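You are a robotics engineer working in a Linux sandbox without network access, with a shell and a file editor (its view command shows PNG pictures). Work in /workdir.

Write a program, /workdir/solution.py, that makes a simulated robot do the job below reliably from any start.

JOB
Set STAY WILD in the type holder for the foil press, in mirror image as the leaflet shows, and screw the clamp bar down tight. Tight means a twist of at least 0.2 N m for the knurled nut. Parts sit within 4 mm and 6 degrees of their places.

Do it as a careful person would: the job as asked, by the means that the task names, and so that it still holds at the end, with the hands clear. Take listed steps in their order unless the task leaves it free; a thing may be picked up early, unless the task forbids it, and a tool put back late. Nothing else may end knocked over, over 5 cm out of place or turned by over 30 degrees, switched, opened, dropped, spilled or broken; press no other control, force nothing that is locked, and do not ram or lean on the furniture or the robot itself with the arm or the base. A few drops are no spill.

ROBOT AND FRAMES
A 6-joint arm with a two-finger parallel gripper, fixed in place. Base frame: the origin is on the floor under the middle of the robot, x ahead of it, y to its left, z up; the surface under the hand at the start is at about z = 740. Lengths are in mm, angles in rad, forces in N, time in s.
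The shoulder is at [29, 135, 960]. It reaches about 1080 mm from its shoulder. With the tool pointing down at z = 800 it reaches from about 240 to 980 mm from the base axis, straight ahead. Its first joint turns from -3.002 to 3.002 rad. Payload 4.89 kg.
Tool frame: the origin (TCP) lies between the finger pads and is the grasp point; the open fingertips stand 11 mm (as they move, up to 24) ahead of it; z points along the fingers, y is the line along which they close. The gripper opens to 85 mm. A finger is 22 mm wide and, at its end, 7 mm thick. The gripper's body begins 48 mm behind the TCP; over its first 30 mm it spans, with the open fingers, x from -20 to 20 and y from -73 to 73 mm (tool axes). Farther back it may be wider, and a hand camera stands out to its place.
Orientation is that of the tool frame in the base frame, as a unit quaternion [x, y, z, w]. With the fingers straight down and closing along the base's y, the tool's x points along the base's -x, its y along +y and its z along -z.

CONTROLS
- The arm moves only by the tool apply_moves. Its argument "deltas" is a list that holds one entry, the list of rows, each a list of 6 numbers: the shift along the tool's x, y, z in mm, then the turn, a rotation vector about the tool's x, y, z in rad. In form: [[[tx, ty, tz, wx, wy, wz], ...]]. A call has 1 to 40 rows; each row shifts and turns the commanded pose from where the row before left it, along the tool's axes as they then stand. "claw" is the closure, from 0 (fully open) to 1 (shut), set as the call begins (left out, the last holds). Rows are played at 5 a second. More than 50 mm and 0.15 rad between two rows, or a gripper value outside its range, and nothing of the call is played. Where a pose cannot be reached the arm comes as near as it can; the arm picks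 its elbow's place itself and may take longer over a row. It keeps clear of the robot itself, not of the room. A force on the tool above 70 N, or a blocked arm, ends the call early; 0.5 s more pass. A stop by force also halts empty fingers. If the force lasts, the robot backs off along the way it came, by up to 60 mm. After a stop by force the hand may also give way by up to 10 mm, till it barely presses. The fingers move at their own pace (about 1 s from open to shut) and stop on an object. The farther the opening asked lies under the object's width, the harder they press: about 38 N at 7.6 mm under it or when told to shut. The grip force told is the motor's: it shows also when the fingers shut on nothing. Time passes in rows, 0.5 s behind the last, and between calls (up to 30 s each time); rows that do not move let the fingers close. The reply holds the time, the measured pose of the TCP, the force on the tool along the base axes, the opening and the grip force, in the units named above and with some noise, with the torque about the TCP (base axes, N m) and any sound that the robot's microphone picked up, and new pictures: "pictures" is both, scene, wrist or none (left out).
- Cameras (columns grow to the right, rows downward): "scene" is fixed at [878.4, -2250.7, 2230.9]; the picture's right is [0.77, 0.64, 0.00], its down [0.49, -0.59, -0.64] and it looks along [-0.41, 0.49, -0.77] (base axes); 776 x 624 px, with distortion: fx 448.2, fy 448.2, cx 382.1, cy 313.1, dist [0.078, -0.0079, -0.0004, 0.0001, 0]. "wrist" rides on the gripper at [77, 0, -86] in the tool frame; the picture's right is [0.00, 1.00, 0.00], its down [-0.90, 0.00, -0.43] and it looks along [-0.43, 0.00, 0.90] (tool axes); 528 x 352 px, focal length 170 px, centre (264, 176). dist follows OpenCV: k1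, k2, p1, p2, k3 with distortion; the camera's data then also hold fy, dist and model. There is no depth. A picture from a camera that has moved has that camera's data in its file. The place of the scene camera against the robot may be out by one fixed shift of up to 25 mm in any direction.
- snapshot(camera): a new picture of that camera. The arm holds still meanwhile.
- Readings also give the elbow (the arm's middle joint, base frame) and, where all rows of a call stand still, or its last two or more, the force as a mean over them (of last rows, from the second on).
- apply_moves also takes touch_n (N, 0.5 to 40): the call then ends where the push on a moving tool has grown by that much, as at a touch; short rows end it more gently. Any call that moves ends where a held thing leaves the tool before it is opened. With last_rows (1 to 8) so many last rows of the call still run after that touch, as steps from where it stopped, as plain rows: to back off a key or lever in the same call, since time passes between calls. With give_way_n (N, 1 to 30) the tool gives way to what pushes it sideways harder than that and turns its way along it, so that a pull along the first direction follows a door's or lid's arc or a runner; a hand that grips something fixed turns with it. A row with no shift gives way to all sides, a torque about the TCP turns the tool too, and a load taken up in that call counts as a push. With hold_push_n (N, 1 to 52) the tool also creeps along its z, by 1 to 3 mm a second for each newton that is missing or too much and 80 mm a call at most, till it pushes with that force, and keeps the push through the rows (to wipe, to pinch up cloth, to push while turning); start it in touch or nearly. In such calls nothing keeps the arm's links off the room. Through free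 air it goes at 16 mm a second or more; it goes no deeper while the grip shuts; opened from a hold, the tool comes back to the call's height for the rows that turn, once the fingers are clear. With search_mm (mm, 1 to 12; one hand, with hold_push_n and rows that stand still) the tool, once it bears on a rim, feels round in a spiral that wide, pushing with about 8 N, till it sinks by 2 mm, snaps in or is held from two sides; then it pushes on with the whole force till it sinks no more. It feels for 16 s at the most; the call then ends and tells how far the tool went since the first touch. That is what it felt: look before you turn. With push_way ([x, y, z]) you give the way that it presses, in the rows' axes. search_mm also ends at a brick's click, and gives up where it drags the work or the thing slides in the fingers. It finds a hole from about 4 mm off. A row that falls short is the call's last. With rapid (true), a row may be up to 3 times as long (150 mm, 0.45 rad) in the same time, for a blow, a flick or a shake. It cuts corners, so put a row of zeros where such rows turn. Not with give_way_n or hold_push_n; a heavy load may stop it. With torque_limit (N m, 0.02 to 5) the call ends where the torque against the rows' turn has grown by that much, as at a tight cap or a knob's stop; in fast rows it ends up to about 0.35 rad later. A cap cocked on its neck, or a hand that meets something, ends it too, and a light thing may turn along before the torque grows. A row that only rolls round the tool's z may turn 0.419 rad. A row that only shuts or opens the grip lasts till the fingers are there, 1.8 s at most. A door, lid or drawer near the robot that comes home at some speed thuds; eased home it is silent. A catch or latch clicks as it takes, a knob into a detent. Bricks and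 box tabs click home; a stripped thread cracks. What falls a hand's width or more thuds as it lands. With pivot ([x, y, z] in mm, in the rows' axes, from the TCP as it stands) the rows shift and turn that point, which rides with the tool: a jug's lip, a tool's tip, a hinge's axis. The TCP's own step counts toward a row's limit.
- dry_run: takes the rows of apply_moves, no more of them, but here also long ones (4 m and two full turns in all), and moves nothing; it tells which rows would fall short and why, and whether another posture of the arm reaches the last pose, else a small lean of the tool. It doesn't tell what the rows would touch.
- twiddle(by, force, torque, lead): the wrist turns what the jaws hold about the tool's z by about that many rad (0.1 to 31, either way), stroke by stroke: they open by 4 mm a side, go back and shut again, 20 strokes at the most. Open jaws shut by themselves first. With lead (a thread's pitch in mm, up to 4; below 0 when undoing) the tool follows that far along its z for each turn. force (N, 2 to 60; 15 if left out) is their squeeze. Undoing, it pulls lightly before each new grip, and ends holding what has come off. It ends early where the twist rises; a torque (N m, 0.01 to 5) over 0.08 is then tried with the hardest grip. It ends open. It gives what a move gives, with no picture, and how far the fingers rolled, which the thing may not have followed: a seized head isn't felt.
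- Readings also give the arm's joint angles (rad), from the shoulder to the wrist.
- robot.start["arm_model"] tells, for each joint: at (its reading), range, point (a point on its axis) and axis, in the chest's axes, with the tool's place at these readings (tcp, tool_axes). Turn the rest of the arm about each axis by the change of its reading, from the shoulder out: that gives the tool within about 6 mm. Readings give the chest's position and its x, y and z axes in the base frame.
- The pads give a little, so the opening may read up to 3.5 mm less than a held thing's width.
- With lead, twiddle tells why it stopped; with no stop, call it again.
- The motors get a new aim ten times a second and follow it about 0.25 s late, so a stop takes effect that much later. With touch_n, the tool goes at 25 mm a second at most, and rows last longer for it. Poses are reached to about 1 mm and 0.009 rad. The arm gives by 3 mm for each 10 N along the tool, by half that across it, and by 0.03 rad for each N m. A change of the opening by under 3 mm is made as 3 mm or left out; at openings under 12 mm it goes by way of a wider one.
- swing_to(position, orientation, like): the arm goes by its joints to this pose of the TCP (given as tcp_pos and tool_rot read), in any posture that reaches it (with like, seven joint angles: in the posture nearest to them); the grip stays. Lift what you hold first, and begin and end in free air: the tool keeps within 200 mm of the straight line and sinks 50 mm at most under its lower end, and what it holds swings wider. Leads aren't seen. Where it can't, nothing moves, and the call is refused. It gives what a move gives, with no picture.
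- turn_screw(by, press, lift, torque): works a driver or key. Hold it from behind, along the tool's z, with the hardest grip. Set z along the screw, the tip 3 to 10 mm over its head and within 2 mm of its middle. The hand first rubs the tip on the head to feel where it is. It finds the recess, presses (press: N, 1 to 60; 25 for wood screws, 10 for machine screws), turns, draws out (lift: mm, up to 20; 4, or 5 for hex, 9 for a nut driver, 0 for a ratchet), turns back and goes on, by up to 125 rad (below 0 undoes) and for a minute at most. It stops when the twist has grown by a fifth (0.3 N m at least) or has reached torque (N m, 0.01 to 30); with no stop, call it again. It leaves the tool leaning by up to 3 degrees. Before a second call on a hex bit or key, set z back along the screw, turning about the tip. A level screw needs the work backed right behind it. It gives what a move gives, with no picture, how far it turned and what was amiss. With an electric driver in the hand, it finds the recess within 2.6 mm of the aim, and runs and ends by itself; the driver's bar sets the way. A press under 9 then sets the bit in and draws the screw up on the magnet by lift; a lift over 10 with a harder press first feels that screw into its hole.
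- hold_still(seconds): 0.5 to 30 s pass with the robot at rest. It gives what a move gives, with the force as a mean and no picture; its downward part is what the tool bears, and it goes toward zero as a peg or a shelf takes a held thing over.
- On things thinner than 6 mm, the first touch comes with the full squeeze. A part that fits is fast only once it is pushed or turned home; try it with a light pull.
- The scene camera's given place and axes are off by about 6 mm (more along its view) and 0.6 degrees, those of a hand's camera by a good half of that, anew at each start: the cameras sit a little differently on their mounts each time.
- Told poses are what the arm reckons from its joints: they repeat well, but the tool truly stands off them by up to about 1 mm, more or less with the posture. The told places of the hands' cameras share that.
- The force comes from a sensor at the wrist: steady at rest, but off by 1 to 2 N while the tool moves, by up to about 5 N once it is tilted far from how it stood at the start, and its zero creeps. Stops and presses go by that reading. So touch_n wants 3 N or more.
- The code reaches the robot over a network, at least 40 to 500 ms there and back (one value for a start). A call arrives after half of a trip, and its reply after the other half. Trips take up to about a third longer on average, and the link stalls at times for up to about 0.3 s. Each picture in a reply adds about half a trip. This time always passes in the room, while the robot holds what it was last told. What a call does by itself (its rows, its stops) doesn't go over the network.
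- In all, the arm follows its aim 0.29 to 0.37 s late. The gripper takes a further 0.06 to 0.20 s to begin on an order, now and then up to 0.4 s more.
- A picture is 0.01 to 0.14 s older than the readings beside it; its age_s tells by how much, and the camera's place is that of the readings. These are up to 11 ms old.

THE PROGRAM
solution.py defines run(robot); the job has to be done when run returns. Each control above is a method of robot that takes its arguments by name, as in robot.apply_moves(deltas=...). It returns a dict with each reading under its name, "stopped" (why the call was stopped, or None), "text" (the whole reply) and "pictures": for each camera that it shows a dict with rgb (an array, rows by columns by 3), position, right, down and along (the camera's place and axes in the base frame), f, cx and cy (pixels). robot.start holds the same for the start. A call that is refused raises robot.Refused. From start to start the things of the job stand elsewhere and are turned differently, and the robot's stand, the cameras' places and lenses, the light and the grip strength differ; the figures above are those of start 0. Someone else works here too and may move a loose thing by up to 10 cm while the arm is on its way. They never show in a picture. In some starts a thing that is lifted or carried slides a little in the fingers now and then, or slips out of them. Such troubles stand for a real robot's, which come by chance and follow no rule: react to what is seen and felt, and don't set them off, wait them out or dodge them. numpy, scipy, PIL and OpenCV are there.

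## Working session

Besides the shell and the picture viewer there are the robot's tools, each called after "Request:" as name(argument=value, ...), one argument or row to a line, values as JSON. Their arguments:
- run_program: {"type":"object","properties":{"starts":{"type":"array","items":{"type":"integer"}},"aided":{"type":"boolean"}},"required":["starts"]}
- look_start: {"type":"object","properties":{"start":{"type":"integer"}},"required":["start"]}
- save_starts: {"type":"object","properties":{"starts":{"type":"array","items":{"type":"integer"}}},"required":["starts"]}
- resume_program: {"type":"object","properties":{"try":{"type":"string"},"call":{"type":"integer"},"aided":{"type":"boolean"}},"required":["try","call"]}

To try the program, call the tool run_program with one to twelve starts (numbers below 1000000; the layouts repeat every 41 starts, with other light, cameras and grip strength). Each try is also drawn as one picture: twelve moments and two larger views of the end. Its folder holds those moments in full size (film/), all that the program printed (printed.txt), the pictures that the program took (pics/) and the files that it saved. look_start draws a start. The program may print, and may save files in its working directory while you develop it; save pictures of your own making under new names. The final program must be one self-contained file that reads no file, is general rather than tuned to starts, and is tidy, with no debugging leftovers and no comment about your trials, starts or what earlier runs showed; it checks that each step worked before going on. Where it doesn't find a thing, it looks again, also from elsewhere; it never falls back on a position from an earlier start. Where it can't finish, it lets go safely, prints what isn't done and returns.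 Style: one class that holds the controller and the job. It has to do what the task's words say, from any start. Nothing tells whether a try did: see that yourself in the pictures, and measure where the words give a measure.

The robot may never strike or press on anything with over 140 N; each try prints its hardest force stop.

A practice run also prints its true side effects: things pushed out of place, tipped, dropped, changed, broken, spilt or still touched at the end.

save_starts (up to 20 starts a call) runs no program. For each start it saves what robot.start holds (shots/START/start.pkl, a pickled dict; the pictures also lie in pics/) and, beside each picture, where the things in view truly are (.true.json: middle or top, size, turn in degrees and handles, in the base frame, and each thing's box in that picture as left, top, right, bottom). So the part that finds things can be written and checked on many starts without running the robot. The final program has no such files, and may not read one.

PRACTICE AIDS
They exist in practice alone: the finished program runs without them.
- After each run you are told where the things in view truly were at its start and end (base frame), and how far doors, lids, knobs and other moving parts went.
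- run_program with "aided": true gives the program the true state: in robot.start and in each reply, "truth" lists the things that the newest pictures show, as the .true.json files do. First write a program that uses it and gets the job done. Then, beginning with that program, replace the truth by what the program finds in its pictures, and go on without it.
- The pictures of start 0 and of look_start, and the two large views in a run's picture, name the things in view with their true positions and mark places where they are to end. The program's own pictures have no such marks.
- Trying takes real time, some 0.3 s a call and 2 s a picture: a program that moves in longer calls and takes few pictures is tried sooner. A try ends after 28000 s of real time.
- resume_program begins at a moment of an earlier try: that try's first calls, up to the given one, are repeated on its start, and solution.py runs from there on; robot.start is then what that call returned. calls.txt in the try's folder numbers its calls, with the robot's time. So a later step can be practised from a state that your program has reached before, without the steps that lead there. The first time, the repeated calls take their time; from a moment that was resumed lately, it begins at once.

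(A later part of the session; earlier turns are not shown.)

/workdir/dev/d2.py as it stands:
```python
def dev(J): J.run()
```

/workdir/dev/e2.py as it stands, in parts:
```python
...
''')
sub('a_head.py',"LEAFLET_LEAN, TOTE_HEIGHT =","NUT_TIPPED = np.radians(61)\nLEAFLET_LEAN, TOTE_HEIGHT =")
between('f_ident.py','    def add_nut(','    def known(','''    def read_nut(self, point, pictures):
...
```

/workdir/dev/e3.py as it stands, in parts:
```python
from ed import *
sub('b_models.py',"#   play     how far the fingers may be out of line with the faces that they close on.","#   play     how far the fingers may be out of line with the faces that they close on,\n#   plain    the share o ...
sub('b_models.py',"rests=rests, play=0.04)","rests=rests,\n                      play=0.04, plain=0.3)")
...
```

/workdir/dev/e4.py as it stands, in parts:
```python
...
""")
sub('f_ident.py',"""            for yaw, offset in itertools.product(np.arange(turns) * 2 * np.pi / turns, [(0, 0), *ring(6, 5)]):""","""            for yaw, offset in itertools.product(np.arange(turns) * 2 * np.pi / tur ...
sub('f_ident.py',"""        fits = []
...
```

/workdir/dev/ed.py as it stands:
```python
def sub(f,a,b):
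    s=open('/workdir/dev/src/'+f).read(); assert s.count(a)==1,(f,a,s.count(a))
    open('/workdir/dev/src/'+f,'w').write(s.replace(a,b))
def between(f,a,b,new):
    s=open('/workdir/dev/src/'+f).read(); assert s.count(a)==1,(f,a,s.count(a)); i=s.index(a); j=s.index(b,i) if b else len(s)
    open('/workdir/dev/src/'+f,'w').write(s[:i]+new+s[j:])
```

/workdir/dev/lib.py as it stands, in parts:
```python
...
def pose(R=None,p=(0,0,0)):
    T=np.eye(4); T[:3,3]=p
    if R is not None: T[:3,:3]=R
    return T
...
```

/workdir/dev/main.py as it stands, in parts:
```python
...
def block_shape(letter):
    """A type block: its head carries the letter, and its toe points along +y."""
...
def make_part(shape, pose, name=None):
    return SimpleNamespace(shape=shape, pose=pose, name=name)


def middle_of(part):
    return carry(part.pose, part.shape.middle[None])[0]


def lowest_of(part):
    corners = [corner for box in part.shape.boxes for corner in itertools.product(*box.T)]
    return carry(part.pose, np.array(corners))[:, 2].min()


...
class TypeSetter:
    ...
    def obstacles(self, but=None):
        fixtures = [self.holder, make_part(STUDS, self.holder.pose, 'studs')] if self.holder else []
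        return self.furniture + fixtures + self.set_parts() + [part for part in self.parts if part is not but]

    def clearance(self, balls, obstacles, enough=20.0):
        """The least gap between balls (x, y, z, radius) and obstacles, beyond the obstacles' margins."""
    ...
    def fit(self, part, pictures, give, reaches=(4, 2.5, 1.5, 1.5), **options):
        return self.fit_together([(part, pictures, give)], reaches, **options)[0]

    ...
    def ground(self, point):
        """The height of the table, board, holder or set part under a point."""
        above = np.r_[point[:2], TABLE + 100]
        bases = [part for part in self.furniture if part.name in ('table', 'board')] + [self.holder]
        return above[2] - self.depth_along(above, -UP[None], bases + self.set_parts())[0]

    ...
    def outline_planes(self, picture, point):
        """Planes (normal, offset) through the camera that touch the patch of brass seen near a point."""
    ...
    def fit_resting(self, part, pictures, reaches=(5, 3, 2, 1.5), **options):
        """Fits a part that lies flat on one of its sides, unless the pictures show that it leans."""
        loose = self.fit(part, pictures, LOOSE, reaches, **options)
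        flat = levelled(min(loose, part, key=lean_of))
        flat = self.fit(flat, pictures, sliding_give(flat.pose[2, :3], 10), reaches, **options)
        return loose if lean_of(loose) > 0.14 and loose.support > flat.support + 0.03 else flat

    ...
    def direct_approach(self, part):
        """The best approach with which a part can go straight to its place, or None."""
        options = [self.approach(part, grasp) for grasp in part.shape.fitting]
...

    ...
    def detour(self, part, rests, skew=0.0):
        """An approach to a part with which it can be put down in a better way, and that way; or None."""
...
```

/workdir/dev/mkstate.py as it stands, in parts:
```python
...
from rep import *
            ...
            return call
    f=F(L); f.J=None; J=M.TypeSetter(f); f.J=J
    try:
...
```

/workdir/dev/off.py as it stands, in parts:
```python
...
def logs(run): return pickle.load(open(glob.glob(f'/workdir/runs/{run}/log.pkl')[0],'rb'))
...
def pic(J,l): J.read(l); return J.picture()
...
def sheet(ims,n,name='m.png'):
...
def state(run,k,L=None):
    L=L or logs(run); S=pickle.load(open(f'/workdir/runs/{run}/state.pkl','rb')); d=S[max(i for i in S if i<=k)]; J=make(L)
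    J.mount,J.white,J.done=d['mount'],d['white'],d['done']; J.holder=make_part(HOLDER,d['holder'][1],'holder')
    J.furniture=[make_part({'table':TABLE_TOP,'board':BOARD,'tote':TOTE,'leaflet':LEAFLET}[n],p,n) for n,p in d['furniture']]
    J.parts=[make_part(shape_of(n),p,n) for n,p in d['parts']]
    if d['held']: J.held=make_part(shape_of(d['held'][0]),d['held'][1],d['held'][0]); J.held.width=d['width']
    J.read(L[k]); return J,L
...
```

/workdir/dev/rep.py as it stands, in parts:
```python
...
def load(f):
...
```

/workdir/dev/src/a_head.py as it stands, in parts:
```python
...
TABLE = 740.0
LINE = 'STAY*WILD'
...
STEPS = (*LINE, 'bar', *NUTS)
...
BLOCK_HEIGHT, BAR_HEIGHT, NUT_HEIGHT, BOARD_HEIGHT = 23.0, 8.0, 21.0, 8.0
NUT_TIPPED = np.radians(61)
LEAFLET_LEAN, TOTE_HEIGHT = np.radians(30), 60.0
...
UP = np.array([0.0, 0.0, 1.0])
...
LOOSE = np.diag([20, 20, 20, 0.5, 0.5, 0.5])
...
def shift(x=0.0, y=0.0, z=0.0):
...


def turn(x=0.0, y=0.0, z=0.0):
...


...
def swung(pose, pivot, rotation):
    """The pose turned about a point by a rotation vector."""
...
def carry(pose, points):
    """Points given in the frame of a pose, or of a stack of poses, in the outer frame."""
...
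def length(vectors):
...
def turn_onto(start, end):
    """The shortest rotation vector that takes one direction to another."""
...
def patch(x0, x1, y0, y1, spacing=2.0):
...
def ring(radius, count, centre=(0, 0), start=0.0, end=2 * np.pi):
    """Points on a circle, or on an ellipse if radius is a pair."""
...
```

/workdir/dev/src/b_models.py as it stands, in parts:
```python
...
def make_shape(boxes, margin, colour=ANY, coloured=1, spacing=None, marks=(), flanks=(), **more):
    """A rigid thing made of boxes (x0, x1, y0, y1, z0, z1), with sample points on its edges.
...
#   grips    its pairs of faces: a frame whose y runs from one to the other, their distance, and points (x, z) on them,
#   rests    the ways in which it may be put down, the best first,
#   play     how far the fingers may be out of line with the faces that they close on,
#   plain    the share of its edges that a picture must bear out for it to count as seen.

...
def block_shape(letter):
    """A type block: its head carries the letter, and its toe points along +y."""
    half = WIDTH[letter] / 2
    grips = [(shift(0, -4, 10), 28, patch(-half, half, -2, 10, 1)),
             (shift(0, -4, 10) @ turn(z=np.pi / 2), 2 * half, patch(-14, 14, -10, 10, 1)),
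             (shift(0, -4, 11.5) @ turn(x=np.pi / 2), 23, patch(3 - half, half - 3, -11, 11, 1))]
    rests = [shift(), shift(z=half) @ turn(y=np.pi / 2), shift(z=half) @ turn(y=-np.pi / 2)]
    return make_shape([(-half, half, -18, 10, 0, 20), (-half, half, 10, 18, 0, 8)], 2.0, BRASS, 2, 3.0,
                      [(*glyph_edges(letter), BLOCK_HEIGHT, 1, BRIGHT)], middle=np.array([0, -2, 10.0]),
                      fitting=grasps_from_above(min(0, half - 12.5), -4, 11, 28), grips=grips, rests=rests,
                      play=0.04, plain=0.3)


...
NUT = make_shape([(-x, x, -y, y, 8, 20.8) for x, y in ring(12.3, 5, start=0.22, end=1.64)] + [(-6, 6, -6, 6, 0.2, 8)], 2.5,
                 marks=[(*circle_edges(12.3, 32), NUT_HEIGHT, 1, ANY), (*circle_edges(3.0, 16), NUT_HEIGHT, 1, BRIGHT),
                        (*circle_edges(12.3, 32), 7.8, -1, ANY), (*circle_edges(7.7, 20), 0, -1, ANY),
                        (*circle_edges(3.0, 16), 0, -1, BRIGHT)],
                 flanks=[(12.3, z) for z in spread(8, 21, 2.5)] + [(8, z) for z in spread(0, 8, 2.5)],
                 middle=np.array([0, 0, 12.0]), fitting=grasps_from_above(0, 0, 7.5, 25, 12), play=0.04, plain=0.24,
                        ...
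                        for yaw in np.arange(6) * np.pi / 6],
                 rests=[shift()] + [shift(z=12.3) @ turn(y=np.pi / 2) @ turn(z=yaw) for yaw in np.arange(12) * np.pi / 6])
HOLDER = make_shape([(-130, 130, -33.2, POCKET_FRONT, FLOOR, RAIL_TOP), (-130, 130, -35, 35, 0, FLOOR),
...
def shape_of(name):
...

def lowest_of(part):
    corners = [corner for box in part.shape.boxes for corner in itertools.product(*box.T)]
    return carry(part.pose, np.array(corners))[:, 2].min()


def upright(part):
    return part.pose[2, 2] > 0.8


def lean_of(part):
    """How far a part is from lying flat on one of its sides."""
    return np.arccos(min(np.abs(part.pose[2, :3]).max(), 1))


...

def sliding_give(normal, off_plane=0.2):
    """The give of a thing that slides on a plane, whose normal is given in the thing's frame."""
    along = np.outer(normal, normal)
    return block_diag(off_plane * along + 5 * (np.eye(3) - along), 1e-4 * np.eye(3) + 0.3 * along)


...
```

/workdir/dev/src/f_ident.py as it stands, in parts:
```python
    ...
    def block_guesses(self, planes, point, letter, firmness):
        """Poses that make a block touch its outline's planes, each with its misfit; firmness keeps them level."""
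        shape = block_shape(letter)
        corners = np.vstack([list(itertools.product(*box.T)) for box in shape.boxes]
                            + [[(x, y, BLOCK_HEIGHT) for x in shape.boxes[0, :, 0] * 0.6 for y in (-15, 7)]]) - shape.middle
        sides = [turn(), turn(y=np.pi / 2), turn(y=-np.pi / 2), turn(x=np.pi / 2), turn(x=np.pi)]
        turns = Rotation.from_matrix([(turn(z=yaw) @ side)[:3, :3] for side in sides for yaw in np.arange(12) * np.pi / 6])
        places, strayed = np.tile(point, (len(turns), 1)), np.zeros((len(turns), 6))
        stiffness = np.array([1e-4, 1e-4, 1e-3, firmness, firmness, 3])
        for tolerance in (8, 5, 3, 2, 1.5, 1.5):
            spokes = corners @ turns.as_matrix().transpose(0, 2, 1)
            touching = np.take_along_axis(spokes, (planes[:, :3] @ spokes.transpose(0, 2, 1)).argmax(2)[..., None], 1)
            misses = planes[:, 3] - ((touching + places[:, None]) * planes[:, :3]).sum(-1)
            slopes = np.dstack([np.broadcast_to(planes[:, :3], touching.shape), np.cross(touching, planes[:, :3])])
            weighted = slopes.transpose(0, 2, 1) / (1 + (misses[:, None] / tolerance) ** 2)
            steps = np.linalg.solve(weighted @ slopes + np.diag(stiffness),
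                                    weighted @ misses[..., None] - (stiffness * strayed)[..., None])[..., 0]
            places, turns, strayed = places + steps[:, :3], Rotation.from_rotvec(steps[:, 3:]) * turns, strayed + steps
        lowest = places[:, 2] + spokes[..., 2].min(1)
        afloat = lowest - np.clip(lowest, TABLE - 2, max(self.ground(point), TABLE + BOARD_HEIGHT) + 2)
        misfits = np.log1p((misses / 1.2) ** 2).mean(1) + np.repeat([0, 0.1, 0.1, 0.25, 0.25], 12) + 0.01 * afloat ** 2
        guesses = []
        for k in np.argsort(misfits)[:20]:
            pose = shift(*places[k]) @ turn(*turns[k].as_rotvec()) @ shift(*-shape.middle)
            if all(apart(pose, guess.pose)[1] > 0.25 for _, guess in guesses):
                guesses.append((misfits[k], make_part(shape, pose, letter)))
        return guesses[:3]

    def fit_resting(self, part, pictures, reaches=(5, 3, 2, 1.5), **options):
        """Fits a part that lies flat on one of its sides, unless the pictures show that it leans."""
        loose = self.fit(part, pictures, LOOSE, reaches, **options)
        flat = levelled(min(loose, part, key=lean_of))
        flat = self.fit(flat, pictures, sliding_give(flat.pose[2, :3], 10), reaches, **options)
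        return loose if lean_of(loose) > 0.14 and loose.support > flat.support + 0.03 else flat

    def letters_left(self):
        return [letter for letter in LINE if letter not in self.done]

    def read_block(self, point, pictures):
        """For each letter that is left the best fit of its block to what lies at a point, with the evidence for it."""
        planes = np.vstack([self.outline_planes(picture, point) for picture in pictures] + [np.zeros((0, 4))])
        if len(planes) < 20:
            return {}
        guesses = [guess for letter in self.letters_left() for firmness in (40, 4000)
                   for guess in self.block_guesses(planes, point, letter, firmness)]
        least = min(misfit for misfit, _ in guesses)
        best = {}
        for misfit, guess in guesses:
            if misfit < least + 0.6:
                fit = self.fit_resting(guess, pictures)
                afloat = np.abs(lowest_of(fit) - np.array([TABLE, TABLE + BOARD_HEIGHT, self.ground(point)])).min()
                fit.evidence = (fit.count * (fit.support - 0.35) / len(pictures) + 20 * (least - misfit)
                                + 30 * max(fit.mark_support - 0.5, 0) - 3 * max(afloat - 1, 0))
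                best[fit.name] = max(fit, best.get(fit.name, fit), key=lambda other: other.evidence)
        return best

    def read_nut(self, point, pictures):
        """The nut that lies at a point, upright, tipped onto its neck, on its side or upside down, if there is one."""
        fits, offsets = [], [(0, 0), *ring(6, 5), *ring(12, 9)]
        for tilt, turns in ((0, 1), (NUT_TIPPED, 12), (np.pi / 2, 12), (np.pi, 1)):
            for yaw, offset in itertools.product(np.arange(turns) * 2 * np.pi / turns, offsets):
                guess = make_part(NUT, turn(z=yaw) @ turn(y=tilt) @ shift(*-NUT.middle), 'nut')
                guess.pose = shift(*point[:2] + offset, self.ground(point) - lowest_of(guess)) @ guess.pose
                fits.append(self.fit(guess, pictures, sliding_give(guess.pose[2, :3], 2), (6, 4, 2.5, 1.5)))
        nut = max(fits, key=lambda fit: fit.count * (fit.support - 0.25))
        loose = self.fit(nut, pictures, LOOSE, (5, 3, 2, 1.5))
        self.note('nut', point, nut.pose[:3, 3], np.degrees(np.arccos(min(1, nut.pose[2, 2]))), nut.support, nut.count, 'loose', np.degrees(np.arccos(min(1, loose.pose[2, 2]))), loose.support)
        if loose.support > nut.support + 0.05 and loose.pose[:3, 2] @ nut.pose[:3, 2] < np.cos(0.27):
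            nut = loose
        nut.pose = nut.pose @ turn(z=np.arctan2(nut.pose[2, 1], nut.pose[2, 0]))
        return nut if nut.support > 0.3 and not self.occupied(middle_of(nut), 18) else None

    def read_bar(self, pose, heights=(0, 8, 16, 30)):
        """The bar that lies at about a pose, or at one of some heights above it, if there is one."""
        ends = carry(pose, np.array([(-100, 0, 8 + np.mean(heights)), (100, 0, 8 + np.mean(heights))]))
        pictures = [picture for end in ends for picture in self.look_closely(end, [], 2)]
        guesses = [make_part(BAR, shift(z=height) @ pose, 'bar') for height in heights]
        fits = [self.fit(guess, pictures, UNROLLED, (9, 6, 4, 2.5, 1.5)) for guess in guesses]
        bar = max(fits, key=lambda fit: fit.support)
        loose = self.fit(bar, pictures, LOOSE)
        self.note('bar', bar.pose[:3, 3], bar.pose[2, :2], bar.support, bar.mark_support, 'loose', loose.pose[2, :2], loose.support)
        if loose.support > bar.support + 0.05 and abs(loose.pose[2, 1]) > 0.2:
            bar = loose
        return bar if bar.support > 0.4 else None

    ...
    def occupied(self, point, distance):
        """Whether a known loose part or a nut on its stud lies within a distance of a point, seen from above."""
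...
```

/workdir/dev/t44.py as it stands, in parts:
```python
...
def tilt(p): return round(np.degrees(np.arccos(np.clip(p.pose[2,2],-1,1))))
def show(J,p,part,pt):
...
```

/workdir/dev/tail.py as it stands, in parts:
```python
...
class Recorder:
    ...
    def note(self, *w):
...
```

View /workdir/dev/m.png

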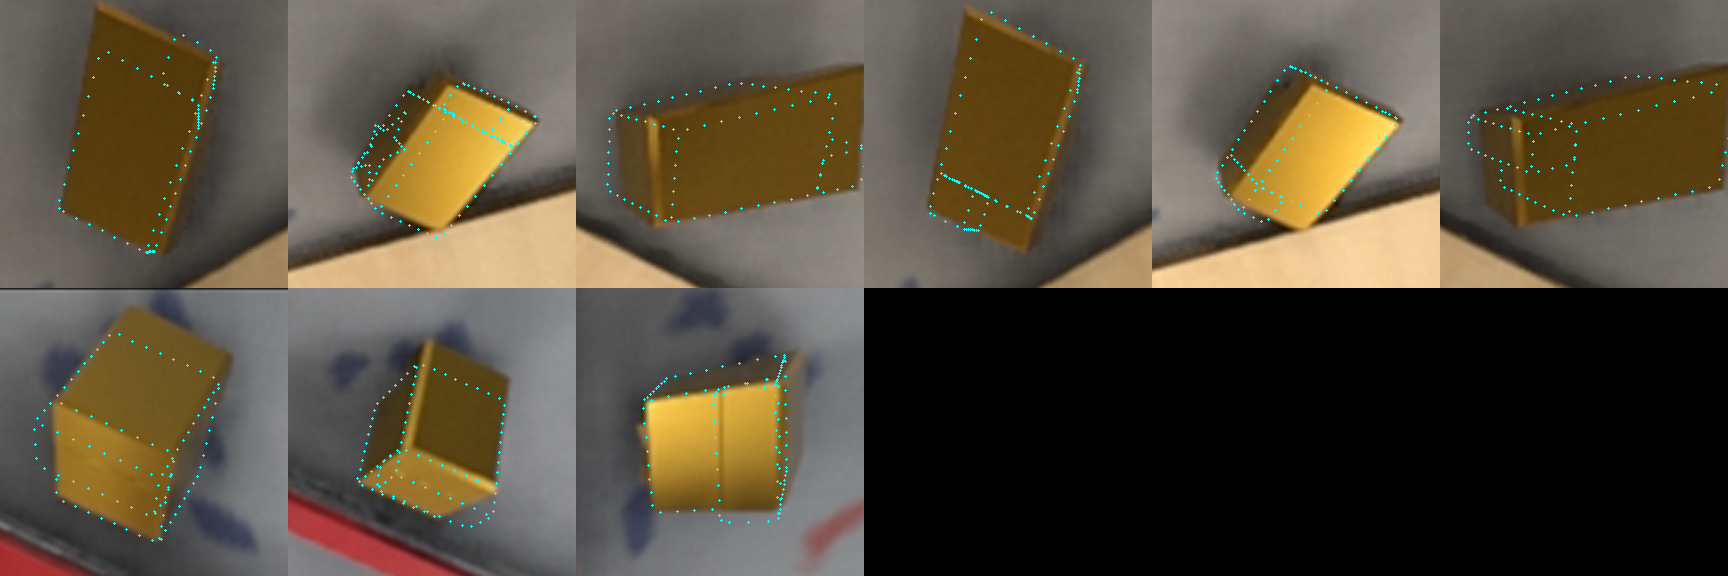

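```bash
cd /workdir/dev; cat > t45.py <<'E'
from t44 import *
ims=[]
J,L=state('015_start7',142); P=[pic(J,L[k]) for k in (140,141,142)]; pt=np.array((391,679,752.))
planes=np.vstack([J.outline_planes(p,pt) for p in P])
for y in (4,184):
    g=make_part(block_shape('*'),shift(391,679,751.5)@turn(z=np.radians(y))@turn(x=np.pi)@shift(z=-11.5),'*')
    f=J.fit_resting(g,P); print(f.support,middle_of(f),tilt(f),lowest_of(f))
    corners=np.vstack([list(itertools.product(*box.T)) for box in g.shape.boxes])
    print(planes[:,3]-(carry(g.pose,corners)@planes[:,:3].T).max(0))
    ims+=[show(J,p,g,pt) for p in P]
print(L[142]['truth'])
sheet(ims,6)
E
python t45.py | cut -c1-900
```

```text
0.6476152219877837 [390.45 680.62 752.64] 180 742.6376875789479
[-1.12 -2.19 -1.46 -0.72 -1.05 -1.   -1.42 -1.63 -1.59 -0.29 -0.65 -1.03 13.01 17.26 15.96  1.55  7.81 18.76 18.4  15.01  8.6  -2.59 -1.66 -2.09 -1.81 -1.4  -0.78  6.83 -0.11 -0.42 -0.51 -0.51 -0.52
 -0.5  -0.82 -2.11 -1.5  -2.85 -3.3  -3.17 -2.82 -1.18 -0.97 -0.62]
0.4912719171791222 [390.75 676.67 752.5 ] 180 742.5006082453642
[-2.97 -1.36 -0.69 -0.72 -1.05 -1.   -1.42 -1.63 -1.59 -0.29 -1.02 -2.23 13.01 17.26 15.96  1.55  7.81 18.76 18.4  15.01  9.06 -0.91 -2.97 -6.25 -5.67 -4.01 -1.41  6.83 -0.11 -0.42 -0.51 -0.51 -0.52
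 -0.5  -0.45  0.16  2.17  1.25  0.57 -0.79 -3.37 -1.18 -0.97 -0.62]
[{'name': 'type holder', 'centre': [469.0, 563.0, 761.0], 'size': [260.0, 70.0, 43.0], 'yaw': -135.0, 'tilt': 0, 'foot_top_z': [740.0, 783.0]}, {'name': 'letter s type block', 'centre': [405.0, 504.0, 765.0], 'size': [19.0, 36.0, 23.0], 'yaw': -135.0, 'tilt': 0, 'foot_top_z': [753.0, 776.0]}, {'name': 'letter t type block', 'centre': [419.0, 518.0, 765.0], 'size': [20.0, 36.0, 23.0], 'yaw': -135.0, 'tilt': 0, 'foot_top_z': [753.0, 776.0]}, {'name': 'letter a type block', 'centre': [434.0, 533.0, 765.0], 'size': [23.0, 36.0, 23.0], 'yaw': -135.0, 'tilt': 0, 'foot_top_z': [753.0, 776.0]}, {'name': 'letter y type block', 'centre': [449.0, 549.0, 765.0], 'size': [22.0, 36.0, 23.0], 'yaw': -135.0, 'tilt': 0, 'foot_top_z': [753.0, 776.0]}, {'name': 'star type block', 'centre': [391.0, 679.0, 752.0], 'size': [25.0, 36.0, 23.0], 'yaw': 4.0, 'tilt': 180, 'foot_top_z': [740.0, 763.0]}, {'name': 'l
```

View /workdir/dev/m.png

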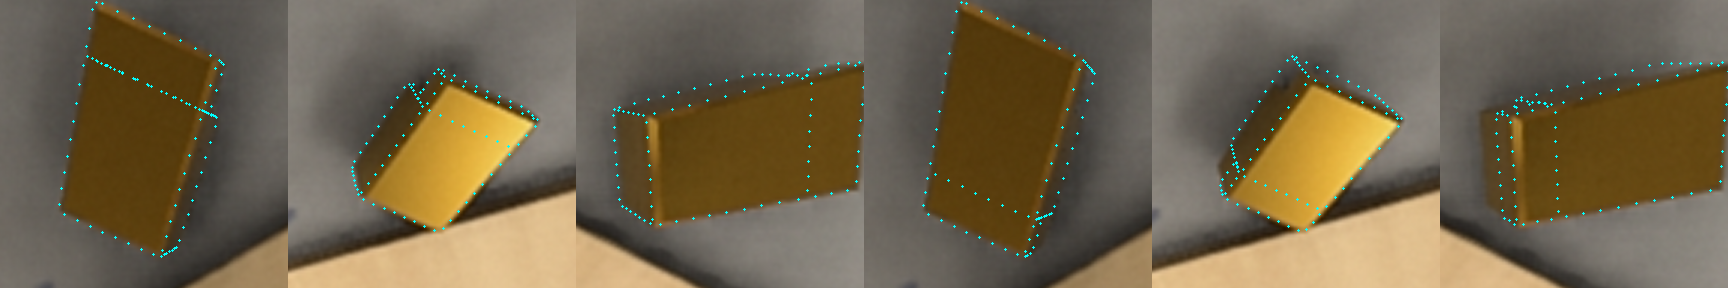

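```bash
cd /workdir/dev; python - <<'E'
from ed import *
sub('b_models.py','''#   rests    the ways in which it may be put down, the best first,
''','''#   rests    the ways in which it may be put down, the best first,
#   lies     the ways in which it may be found lying, as rotations,
''')
sub('b_models.py','''             (shift(0, -4, 10) @ turn(z=np.pi / 2), 2 * half, patch(-14, 14, -10, 10, 1)),
''','''             (shift(0, 0, 4), 36, patch(-half, half, -4, 4, 1)),
             (shift(0, -4, 10) @ turn(z=np.pi / 2), 2 * half, patch(-14, 14, -10, 10, 1)),
''')
sub('b_models.py','''    return make_shape([(-half, half, -18, 10, 0, 20)''','''    lies = [turn(), turn(y=np.pi / 2), turn(y=-np.pi / 2), turn(x=np.pi / 2), turn(x=np.pi), turn(x=-BLOCK_TIPPED)]
    return make_shape([(-half, half, -18, 10, 0, 20)''')
sub('b_models.py','''                      play=0.04, plain=0.3)''','''                      lies=lies, play=0.04, plain=0.3)''')
sub('b_models.py','''                 rests=[shift()] + [''','''                 lies=[turn(y=tilt) for tilt in (0, NUT_TIPPED, np.pi / 2, np.pi)],
                 rests=[shift()] + [''')
sub('a_head.py','NUT_TIPPED = np.radians(61)','BLOCK_TIPPED, NUT_TIPPED = np.radians(124), np.radians(61)')
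between('b_models.py','def lowest_of(part):','def upright(','''def lowest_of(part):
    corners = [corner for box in part.shape.boxes for corner in itertools.product(*box.T)]
    return carry(part.pose, np.vstack([corners, part.shape.points]))[:, 2].min()


''')
between('b_models.py','def lean_of(part):','def sliding_give(','''def settling(part):
    """The least rotation that makes a part lie at rest."""
    return min((turn_onto(part.pose[:3, :3] @ lie[2, :3], UP) for lie in part.shape.lies), key=length)


''')
between('f_ident.py','    def fit_resting(','    def letters_left(','''    def fit_resting(self, part, pictures):
        """Fits a block that lies at rest on level ground, unless the pictures show that it leans."""
        loose = self.fit(part, pictures, LOOSE, (5, 3, 2, 1.5))
        flat = min(loose, part, key=lambda fit: length(settling(fit)))
        flat = make_part(flat.shape, swung(flat.pose, middle_of(flat), settling(flat)), flat.name)
        flat = self.fit(flat, pictures, sliding_give(flat.pose[2, :3], 10), (5, 3, 2, 1.5))
        return loose if length(settling(loose)) > 0.14 and loose.support > flat.support + 0.03 else flat

    def fit_lying(self, name, points, pictures, turns):
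        """The best fit of a part that lies in any of its ways, with its middle over one of some points."""
        shape, fits = shape_of(name), []
        for lie, point in itertools.product(shape.lies, points):
            alike = shape is NUT and abs(lie[2, 2]) > 0.99
            for yaw in np.arange(1 if alike else turns) * 2 * np.pi / turns:
                guess = make_part(shape, turn(z=yaw) @ lie @ shift(*-shape.middle), name)
                guess.pose = shift(*point[:2], point[2] - lowest_of(guess)) @ guess.pose
                fits.append(self.fit(guess, pictures, sliding_give(lie[2, :3], 2), (6, 4, 2.5, 1.5)))
        return max(fits, key=lambda fit: fit.count * (fit.support - shape.plain))

''')
between('f_ident.py','    def read_block(','    def read_bar(','''    def read_block(self, point, pictures):
        """For each letter that is left the best fit of its block to what lies at a point, with the evidence for it."""
        def weigh(fit, misfit):
            afloat = np.abs(lowest_of(fit) - np.array([TABLE, TABLE + BOARD_HEIGHT, self.ground(point)])).min()
            fit.evidence = (fit.count * (fit.support - 0.35) / len(pictures) - 20 * misfit
                            + 30 * max(fit.mark_support - 0.5, 0) - 3 * max(afloat - 1, 0))
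            best[fit.name] = max(fit, best.get(fit.name, fit), key=lambda other: other.evidence)

        planes = np.vstack([self.outline_planes(picture, point) for picture in pictures] + [np.zeros((0, 4))])
        if len(planes) < 20:
            return {}
        guesses = [guess for letter in self.letters_left() for firmness in (40, 4000)
                   for guess in self.block_guesses(planes, point, letter, firmness)]
        least, closest = min(guesses, key=lambda guess: guess[0])
        best = {}
        for misfit, guess in guesses:
            if misfit < least + 0.6:
                weigh(self.fit_resting(guess, pictures), misfit - least)
        if max(fit.evidence for fit in best.values()) < 20:
            middle = middle_of(closest)
            for letter in self.letters_left():
                weigh(self.fit_lying(letter, [np.r_[middle[:2], self.ground(middle)]], pictures, 18), 0.1)
        return best

    def read_nut(self, point, pictures):
        """The nut that lies at a point, upright, tipped onto its neck, on its side or upside down, if there is one."""
        points = [np.r_[point[:2] + offset, self.ground(point)] for offset in [(0, 0), *ring(6, 5), *ring(12, 9)]]
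        nut = self.fit_lying('nut', points, pictures, 12)
        loose = self.fit(nut, pictures, LOOSE, (5, 3, 2, 1.5))
        self.note('nut', point, nut.pose[:3, 3], np.degrees(np.arccos(min(1, nut.pose[2, 2]))), nut.support, nut.count, 'loose', np.degrees(np.arccos(min(1, loose.pose[2, 2]))), loose.support)
        if loose.support > nut.support + 0.05 and loose.pose[:3, 2] @ nut.pose[:3, 2] < np.cos(0.27):
            nut = loose
        nut.pose = nut.pose @ turn(z=np.arctan2(nut.pose[2, 1], nut.pose[2, 0]))
        return nut if nut.support > 0.3 and not self.occupied(middle_of(nut), 18) else None

''')
sub('f_ident.py','''        sides = [turn(), turn(y=np.pi / 2), turn(y=-np.pi / 2), turn(x=np.pi / 2), turn(x=np.pi)]
        turns = Rotation.from_matrix([(turn(z=yaw) @ side)[:3, :3] for side in sides for yaw in np.arange(12) * np.pi / 6])
''','''        turns = Rotation.from_matrix([(turn(z=yaw) @ lie)[:3, :3] for lie in shape.lies for yaw in np.arange(12) * np.pi / 6])
''')
sub('f_ident.py','np.repeat([0, 0.1, 0.1, 0.25, 0.25], 12)','np.repeat([0, 0.1, 0.1, 0.25, 0.25, 0.25], 12)')
E
grep -n "lean_of\|levelled" src/*.py; time python t44.py
```

```text
015_start7 44 739.9999999
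   40 1.51 12 [391.67 680.46 763.28] 748.8 -> 17 [391.21 679.32 763.33] 746.9 0.26 299
   40 1.57 91 [390.69 680.12 756.31] 742.4 -> 84 [391.2  681.62 755.38] 738.6 0.38 205
   40 1.57 14 [390.08 678.33 761.19] 746.2 -> 21 [389.81 679.09 761.42] 744.6 0.23 266
   4000 1.58 90 [390.57 680.25 755.95] 743.3 -> 90 [390.75 680.99 756.02] 743.5 0.26 201
   4000 1.66 90 [391.14 679.02 756.06] 743.5 -> 90 [390.82 678.12 755.95] 743.4 0.3 199
   4000 1.67 90 [389.91 679.86 755.89] 743.3 -> 90 [390.57 680.53 756.03] 743.5 0.31 168
{'*': (np.float64(13.8), 180, np.float64(0.65)), 'W': (np.float64(1.7), 180, np.float64(0.41)), 'I': (np.float64(-4.6), 124, np.float64(0.29)), 'L': (np.float64(-3.3), 180, np.float64(0.45)), 'D': (np.float64(-2.6), 180, np.float64(0.49))}
015_start7 48 739.9999999
   40 1.03 7 [391.51 680.23 760.85] 747.9 -> 0 [390.7  680.21 754.14] 744.1 0.26 269
   40 1.06 91 [390.9  679.07 755.91] 741.2 -> 90 [390.79 677.99 756.05] 743.5 0.33 199
   40 1.07 90 [390.3  679.43 756.68] 740.1 -> 96 [390.73 678.29 753.56] 737.8 0.37 170
   4000 1.07 0 [391.34 680.77 760.57] 750.5 -> 11 [391.94 680.82 756.68] 742.3 0.27 271
   4000 1.14 90 [390.77 680.35 756.03] 743.4 -> 90 [390.66 680.92 756.1 ] 743.6 0.3 203
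   4000 1.16 90 [391.01 678.71 755.77] 743.1 -> 90 [390.76 678.13 756.16] 743.7 0.34 199
{'*': (np.float64(12.5), 180, np.float64(0.62)), 'W': (np.float64(2.2), 180, np.float64(0.42)), 'I': (np.float64(-7.3), 90, np.float64(0.31)), 'L': (np.float64(-2.6), 180, np.float64(0.45)), 'D': (np.float64(-1.6), 180, np.float64(0.5))}
015_start5 48 739.9999999
   40 0.83 117 [510.83 576.61 753.42] 735.8 -> 124 [511.32 576.44 755.21] 739.7 0.59 163
   40 1.32 15 [511.04 577.15 753.59] 737.8 -> 0 [512.2  576.48 758.38] 748.4 0.22 259
   40 1.35 121 [510.85 576.63 752.91] 733.1 -> 121 [511.87 578.93 757.86] 738.7 0.5 152
   4000 0.9 123 [511.11 576.45 754.23] 738.2 -> 124 [511.31 576.44 755.21] 739.7 0.59 163
   4000 1.36 1 [510.86 577.92 752.29] 742.0 -> 0 [511.74 577.33 754.69] 744.7 0.26 262
   4000 1.5 89 [511.1  577.05 753.21] 740.5 -> 90 [510.07 577.61 751.98] 739.5 0.21 200
{'*': (np.float64(11.7), 124, np.float64(0.6)), 'I': (np.float64(-10.2), 90, np.float64(0.25)), 'L': (np.float64(-3.4), 124, np.float64(0.32)), 'D': (np.float64(4.3), 124, np.float64(0.45)), 'W': (np.float64(3.1), 124, np.float64(0.44))}
real	0m22.016s
user	0m21.766s
sys	0m0.415s
```

View /workdir/dev/m.png

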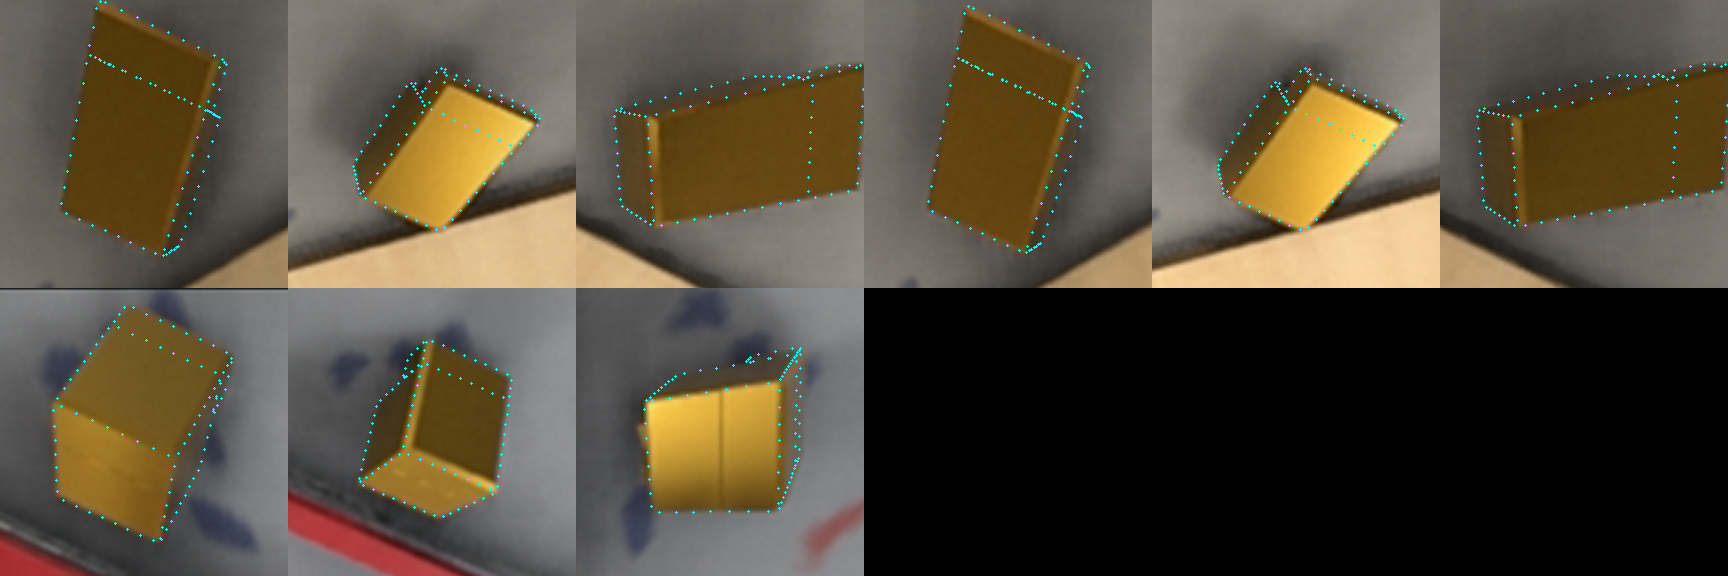

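```bash
cd /workdir/dev; cat > t46.py <<'E'
"""planner test: part dropped at random places between its origin and the holder"""
from off import *
rng=np.random.default_rng(int(sys.argv[1])); kind=sys.argv[2]; lies=[int(x) for x in sys.argv[3].split(',')]; N=int(sys.argv[4])
runs=['014_start%d'%s for s in (0,3,4,6,9,10,15,16,18,20,23,27)]
Js=[]
for run in runs:
    S=pickle.load(open(f'/workdir/runs/{run}/state.pkl','rb')); k=min(i for i in S if len(S[i]['parts'])>=12); L=logs(run); J,_=state(run,k,L); del L; J.note=lambda *a:None; Js.append((J,list(J.parts)))
def plan(J,part):
    if J.direct_approach(part): return 'direct'
    for skew in (0,0.2,0.35):
        p=J.detour(part,part.shape.rests[:1] if upright(part) else part.shape.rests,skew)
        if p: return 'skew %.2f w %d tilt %.0f rest %s merit %.1f'%(skew,p[0].grasp.width,np.degrees(np.arccos(-p[0].tool[2,2])),p[1][2,:3].round(1),p[0].merit)
    return None
for lie in lies:
  for n in range(N):
    J,parts=Js[rng.integers(len(Js))]
    name=LINE[rng.integers(9)] if kind=='b' else 'nut'
    J.done=list(STEPS[:STEPS.index(name)]) if kind=='b' else list(STEPS[:10])
    src=next(p for p in parts if p.name==name); J.parts=[p for p in parts if p is not src and p.name not in J.done]
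    while True:
        xy=middle_of(src)+(J.holder.pose[:3,3]-middle_of(src))*rng.uniform(0,1)+rng.normal(0,20 if kind=='b' else 40,3)
        part=make_part(src.shape,turn(z=rng.uniform(0,6.3))@src.shape.lies[lie]@shift(*-src.shape.middle),name)
        g=J.ground(xy); part.pose=shift(*xy[:2],g-lowest_of(part))@part.pose
        body=np.insert(carry(shift(z=2.5)@part.pose,part.shape.points),3,0,axis=1)
        if g<749 and J.clearance(body,J.obstacles())>-0.5: break
    J.parts.append(part); t=time.time(); r=plan(J,part)
    print(lie,name,'r %.0f'%length((middle_of(part)-J.shoulder)[:2]),'gap %.0f'%J.clearance(body,[o for o in J.obstacles(part) if o.name not in('table','board')],99),r,'%.1fs'%(time.time()-t),flush=True)
E
timeout 550 python t46.py 0 b 3,4,5 8
```

```text
Traceback (most recent call last):
  File "/workdir/dev/t46.py", line 7, in <module>
    S=pickle.load(open(f'/workdir/runs/{run}/state.pkl','rb')); k=min(i for i in S if len(S[i]['parts'])>=12); L=logs(run); J,_=state(run,k,L); del L; J.note=lambda *a:None; Js.append((J,list(J.parts)))
                                                                  ~~~^^^^^^^^^^^^^^^^^^^^^^^^^^^^^^^^^^^^^^^^
ValueError: min() iterable argument is empty
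```

```bash
cd /workdir/dev; sed -i "s/k=min(i for i in S if len(S\[i\]\['parts'\])>=12)/k=max(sorted(S),key=lambda i:len(S[i]['parts']))/" t46.py; sed -i "s/    src=next(p for p in parts if p.name==name); /    src=next((p for p in parts if p.name==name),None)\n    if src is None: continue\n    /" t46.py; timeout 550 python t46.py 0 b 3,4,5 8
```

```text
3 W r 813 gap 1 skew 0.00 w 30 tilt 30 rest [0. 0. 1.] merit 1.9 0.6s
3 W r 811 gap 22 skew 0.00 w 30 tilt 30 rest [0. 0. 1.] merit 1.8 0.6s
3 S r 882 gap 43 skew 0.00 w 19 tilt 30 rest [0. 0. 1.] merit 1.6 0.7s
3 W r 759 gap 99 skew 0.00 w 30 tilt 30 rest [0. 0. 1.] merit 1.7 0.6s
3 I r 737 gap 10 skew 0.00 w 13 tilt 30 rest [0. 0. 1.] merit 1.7 0.5s
3 A r 816 gap 45 skew 0.00 w 23 tilt 45 rest [-1.  0.  0.] merit 1.5 3.0s
3 L r 794 gap 61 skew 0.00 w 17 tilt 30 rest [0. 0. 1.] merit 1.7 0.5s
4 W r 775 gap 68 skew 0.00 w 36 tilt 45 rest [-1.  0.  0.] merit 1.1 1.6s
4 S r 764 gap 5 skew 0.00 w 36 tilt 30 rest [1. 0. 0.] merit -0.7 2.5s
4 A r 806 gap 56 skew 0.00 w 36 tilt 30 rest [1. 0. 0.] merit 0.7 1.9s
4 L r 847 gap 41 skew 0.00 w 36 tilt 30 rest [1. 0. 0.] merit -0.9 2.1s
4 Y r 660 gap 4 skew 0.00 w 36 tilt 45 rest [-1.  0.  0.] merit -2.4 2.8s
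4 A r 770 gap 40 skew 0.00 w 36 tilt 45 rest [-1.  0.  0.] merit 0.2 1.6s
4 Y r 818 gap 40 skew 0.00 w 36 tilt 45 rest [-1.  0.  0.] merit 0.1 1.8s
4 A r 716 gap 11 skew 0.00 w 36 tilt 45 rest [1. 0. 0.] merit -1.4 2.5s
5 D r 804 gap 10 skew 0.00 w 23 tilt 54 rest [1. 0. 0.] merit -4.4 3.3s
5 S r 844 gap 45 skew 0.00 w 23 tilt 44 rest [-1.  0.  0.] merit -3.4 2.3s
5 I r 758 gap 19 skew 0.00 w 23 tilt 44 rest [-1.  0.  0.] merit -5.8 1.6s
5 L r 839 gap 77 None 2.1s
5 S r 806 gap 2 skew 0.00 w 23 tilt 44 rest [-1.  0.  0.] merit -3.1 2.9s
5 I r 825 gap 29 None 1.7s
5 S r 831 gap 13 skew 0.00 w 23 tilt 54 rest [-1.  0.  0.] merit -1.0 1.8s
```

```bash
cd /workdir/dev; python - <<'E'
from ed import *
sub('b_models.py','''    rests = [shift(), shift(z=half) @ turn(y=np.pi / 2), shift(z=half) @ turn(y=-np.pi / 2)]
''','''    on_toe = shift(y=18) @ turn(x=-0.5) @ shift(y=-18)  # from here it sinks upright when it is let go
    rests = [shift(), on_toe, shift(z=half) @ turn(y=np.pi / 2), shift(z=half) @ turn(y=-np.pi / 2)]
''')
E
timeout 550 python t46.py 1 b 5,1,4 12
```

```text
5 * r 667 gap 30 skew 0.00 w 25 tilt 49 rest [ 0.  -0.5  0.9] merit 0.8 1.6s
5 A r 574 gap 56 skew 0.00 w 23 tilt 49 rest [ 0.  -0.5  0.9] merit 1.0 0.9s
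5 A r 719 gap 20 skew 0.20 w 23 tilt 50 rest [ 0.  -0.5  0.9] merit 0.4 2.7s
5 W r 747 gap 43 skew 0.20 w 23 tilt 35 rest [-1.  0.  0.] merit 0.1 4.5s
5 * r 756 gap 15 skew 0.00 w 25 tilt 49 rest [ 0.  -0.5  0.9] merit 1.5 0.8s
5 T r 707 gap 58 skew 0.00 w 20 tilt 49 rest [ 0.  -0.5  0.9] merit 0.7 0.8s
5 D r 764 gap 99 skew 0.00 w 23 tilt 49 rest [-1.  0.  0.] merit -3.1 2.6s
5 L r 892 gap 40 skew 0.00 w 23 tilt 60 rest [-1.  0.  0.] merit -4.9 1.9s
5 A r 605 gap 36 skew 0.00 w 23 tilt 49 rest [ 0.  -0.5  0.9] merit 1.5 0.7s
5 W r 759 gap 38 skew 0.00 w 30 tilt 49 rest [ 0.  -0.5  0.9] merit 1.5 0.8s
5 W r 862 gap 50 skew 0.00 w 30 tilt 49 rest [ 0.  -0.5  0.9] merit 1.4 0.8s
5 I r 718 gap 25 skew 0.00 w 13 tilt 49 rest [ 0.  -0.5  0.9] merit 0.9 1.1s
1 I r 769 gap 27 skew 0.00 w 28 tilt 52 rest [0. 0. 1.] merit -2.1 0.7s
1 S r 727 gap -0 skew 0.00 w 23 tilt 0 rest [-1.  0.  0.] merit 2.2 2.3s
1 T r 755 gap 25 skew 0.00 w 28 tilt 45 rest [0. 0. 1.] merit -2.7 0.9s
1 S r 809 gap 4 skew 0.00 w 23 tilt 0 rest [-1.  0.  0.] merit 1.9 3.6s
1 W r 771 gap 50 skew 0.00 w 28 tilt 60 rest [0. 0. 1.] merit -1.0 0.8s
1 W r 796 gap 16 skew 0.00 w 28 tilt 60 rest [0. 0. 1.] merit -0.8 0.8s
1 * r 777 gap 14 skew 0.00 w 23 tilt 0 rest [-1.  0.  0.] merit 2.7 4.0s
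1 I r 785 gap 15 skew 0.00 w 36 tilt 0 rest [-1.  0.  0.] merit 0.1 4.1s
1 T r 758 gap 46 skew 0.00 w 23 tilt 0 rest [-1.  0.  0.] merit 2.7 6.3s
1 T r 738 gap 49 skew 0.00 w 23 tilt 0 rest [-1.  0.  0.] merit 2.7 5.5s
1 Y r 700 gap 71 skew 0.00 w 28 tilt 45 rest [0. 0. 1.] merit -2.2 0.7s
1 S r 737 gap 6 skew 0.00 w 28 tilt 45 rest [0. 0. 1.] merit -1.4 0.9s
4 S r 781 gap 37 skew 0.00 w 36 tilt 30 rest [1. 0. 0.] merit 0.0 1.9s
4 S r 751 gap 14 skew 0.00 w 36 tilt 30 rest [1. 0. 0.] merit -1.9 3.4s
4 T r 822 gap 41 skew 0.00 w 36 tilt 45 rest [-1.  0.  0.] merit -0.4 2.0s
4 Y r 738 gap 23 skew 0.00 w 36 tilt 38 rest [-1.  0.  0.] merit -3.9 2.0s
4 W r 730 gap 40 skew 0.00 w 36 tilt 45 rest [-1.  0.  0.] merit 1.1 1.9s
4 S r 885 gap 46 skew 0.00 w 36 tilt 45 rest [-1.  0.  0.] merit -0.4 1.9s
4 D r 653 gap 99 skew 0.00 w 36 tilt 45 rest [-1.  0.  0.] merit -0.1 1.8s
4 W r 626 gap 72 skew 0.00 w 36 tilt 45 rest [-1.  0.  0.] merit 1.2 1.9s
4 T r 712 gap 3 skew 0.00 w 36 tilt 38 rest [-1.  0.  0.] merit -3.6 2.4s
4 * r 767 gap 18 skew 0.00 w 36 tilt 30 rest [1. 0. 0.] merit 0.5 2.4s
4 L r 888 gap 13 skew 0.00 w 36 tilt 45 rest [-1.  0.  0.] merit -3.4 2.4s
4 * r 658 gap 49 skew 0.00 w 36 tilt 45 rest [-1.  0.  0.] merit 0.4 2.0s
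```

```bash
cd /workdir/dev; timeout 570 python t46.py 1 n 1,2,3 14
```

```text
(no output)
```

```bash
cd /workdir/dev; sed -i "s/if p.name==name),None)/if p.shape is shape_of(name)),None)/" t46.py; timeout 570 python t46.py 1 n 1,2,3 14
```

```text
1 nut r 721 gap 15 skew 0.00 w 25 tilt 16 rest [0. 0. 1.] merit 0.1 1.0s
1 nut r 827 gap 16 skew 0.00 w 25 tilt 16 rest [0. 0. 1.] merit 0.3 0.8s
1 nut r 727 gap 17 skew 0.00 w 25 tilt 16 rest [0. 0. 1.] merit -0.0 0.7s
1 nut r 756 gap 99 skew 0.00 w 25 tilt 16 rest [0. 0. 1.] merit 0.6 0.7s
1 nut r 818 gap 64 skew 0.00 w 25 tilt 16 rest [0. 0. 1.] merit 0.6 0.8s
1 nut r 785 gap 41 skew 0.00 w 25 tilt 16 rest [0. 0. 1.] merit 0.6 0.8s
1 nut r 822 gap 39 skew 0.00 w 25 tilt 16 rest [0. 0. 1.] merit 0.5 0.7s
1 nut r 613 gap 38 skew 0.00 w 25 tilt 16 rest [0. 0. 1.] merit 0.6 0.7s
1 nut r 774 gap 7 skew 0.00 w 25 tilt 16 rest [0. 0. 1.] merit -0.6 1.4s
1 nut r 632 gap 99 skew 0.00 w 25 tilt 16 rest [0. 0. 1.] merit 0.6 0.7s
1 nut r 723 gap 99 skew 0.00 w 25 tilt 16 rest [0. 0. 1.] merit 0.6 0.7s
1 nut r 589 gap 12 skew 0.00 w 25 tilt 29 rest [0. 0. 1.] merit -3.0 5.7s
1 nut r 776 gap 99 skew 0.00 w 25 tilt 16 rest [0. 0. 1.] merit 0.6 0.7s
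1 nut r 797 gap 99 skew 0.00 w 25 tilt 16 rest [0. 0. 1.] merit 0.6 0.7s
2 nut r 701 gap 31 skew 0.00 w 25 tilt 45 rest [0. 0. 1.] merit -0.6 0.8s
2 nut r 814 gap 81 skew 0.00 w 25 tilt 45 rest [0. 0. 1.] merit -0.7 0.8s
2 nut r 685 gap 88 skew 0.00 w 25 tilt 45 rest [0. 0. 1.] merit -0.8 0.9s
2 nut r 801 gap 71 skew 0.00 w 25 tilt 45 rest [0. 0. 1.] merit -0.6 0.8s
2 nut r 764 gap 99 skew 0.00 w 25 tilt 45 rest [0. 0. 1.] merit -0.7 0.8s
2 nut r 825 gap 47 skew 0.00 w 25 tilt 45 rest [0. 0. 1.] merit -0.7 0.8s
2 nut r 749 gap 85 skew 0.00 w 25 tilt 45 rest [0. 0. 1.] merit -1.2 1.1s
2 nut r 679 gap 99 skew 0.00 w 25 tilt 45 rest [0. 0. 1.] merit -0.6 0.8s
2 nut r 707 gap 10 skew 0.00 w 25 tilt 30 rest [-0.9 -0.5  0. ] merit -3.7 36.5s
2 nut r 718 gap 8 skew 0.00 w 25 tilt 0 rest [-1.  0.  0.] merit -1.7 4.2s
2 nut r 728 gap 15 skew 0.00 w 25 tilt 45 rest [0. 0. 1.] merit -0.6 0.9s
2 nut r 818 gap 15 skew 0.00 w 25 tilt 0 rest [-1.  0.  0.] merit 1.0 1.9s
2 nut r 752 gap 2 skew 0.00 w 25 tilt 30 rest [-0.9 -0.5  0. ] merit -3.7 26.4s
2 nut r 663 gap 99 skew 0.00 w 25 tilt 45 rest [0. 0. 1.] merit -0.6 0.7s
3 nut r 741 gap 54 skew 0.00 w 25 tilt 45 rest [-1.  0.  0.] merit -2.2 2.5s
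3 nut r 747 gap 73 skew 0.00 w 25 tilt 30 rest [-0.9  0.5  0. ] merit -1.7 3.1s
3 nut r 832 gap 45 skew 0.00 w 25 tilt 45 rest [-1.  0.  0.] merit -2.2 2.5s
3 nut r 760 gap 73 skew 0.00 w 25 tilt 45 rest [-1.  0.  0.] merit -2.3 2.8s
3 nut r 747 gap 93 skew 0.00 w 25 tilt 45 rest [-1.  0.  0.] merit -2.2 2.4s
3 nut r 806 gap 85 skew 0.00 w 25 tilt 30 rest [-0.5  0.9  0. ] merit -1.7 3.5s
3 nut r 831 gap 76 skew 0.00 w 25 tilt 45 rest [-1.  0.  0.] merit -2.1 2.3s
3 nut r 643 gap 67 skew 0.00 w 25 tilt 45 rest [-1.  0.  0.] merit -2.2 2.4s
3 nut r 816 gap 99 skew 0.00 w 25 tilt 45 rest [-1.  0.  0.] merit -2.3 2.4s
3 nut r 598 gap 99 skew 0.00 w 25 tilt 45 rest [-1.  0.  0.] merit -2.3 2.5s
3 nut r 704 gap 67 skew 0.00 w 25 tilt 45 rest [-1.  0.  0.] merit -2.2 2.4s
3 nut r 597 gap 6 skew 0.00 w 25 tilt 60 rest [-1.  0.  0.] merit -5.7 2.7s
3 nut r 832 gap 99 skew 0.00 w 25 tilt 45 rest [-1.  0.  0.] merit -2.2 2.6s
3 nut r 824 gap 99 skew 0.00 w 25 tilt 45 rest [-1.  0.  0.] merit -2.1 2.5s
```

```bash
cd /workdir/dev; grep -n "second nut\|first nut\|stock\|detour" ../runs/015_start2/out.txt | cut -c1-200 | tail -22; sed -i 's/f=F(L); f.J=None/f=F(L,int(os.environ.get("STOP",0)) or None); f.J=None/' mkstate.py; STOP=330 DEV=d3.py timeout 560 python mkstate.py main015.py 015_start2
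```

```text
70: 153  482.5 stock I[849 267 758]/0 D[521 623 758]/0 L[539 796 755]/18 nut[928 242 760]/0 nut[850 362 759]/0 bar[937 362 759]/0 W[466 738 758]/0
87: 173  536.2 detour L skew 0 2.18 37.0 17.0 16.96 1.0
119: 233  714.5 stock nut[928 242 760]/0 nut[850 362 759]/0 bar[846 411 751]/0
134: 254  768.7 INJECT first nut 0.88 [157.52 -46.07  87.3 ]
135: 255  770.3 MISHAP first nut dropped for the test [759.  503.1 845.5]
145: 282  850.0 stock nut[597 376 748]/180
146: 282  850.0 detour nut skew 0 -2.48 45 25 60.0 0.0
154: 294  893.9 detour nut skew 0 -0.03 45 25 30.0 1.0
167: 314  961.0 INJECT second nut 0.6 [-108.3   135.3    68.02]
168: 315  962.7 MISHAP second nut dropped for the test [481.7 574.7 833.4]
187: 359 1146.1 stock nut[788 613 752]/90
188: 359 1146.1 MISHAP second nut there is no room to take the part [730.9 693.1 830.7]
206: 409 1405.7 stock nut[784 610 753]/61
207: 409 1405.7 detour nut skew 0.2 -3.05 45 25 10.0 0.0
210: 411 1444.9 MISHAP second nut the part is not where it was [771.3 602.  774.3]
229: 459 1704.3 stock nut[782 607 752]/61
230: 459 1704.3 detour nut skew 0 -4.56 45 25 16.0 1.0
233: 461 1724.2 MISHAP second nut the part is not where it was [763.9 602.3 772.7]
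252: 499 1934.9 stock nut[779 605 752]/90
253: 499 1934.9 MISHAP second nut there is no room to take the part [357.4 713.3 809.1]
272: 535 2163.6 stock nut[789 613 751]/90
273: 535 2163.6 MISHAP second nut there is no room to take the part [-63.  564.  807.4]
015_start2 end  330 562
015_start2 330 562
```

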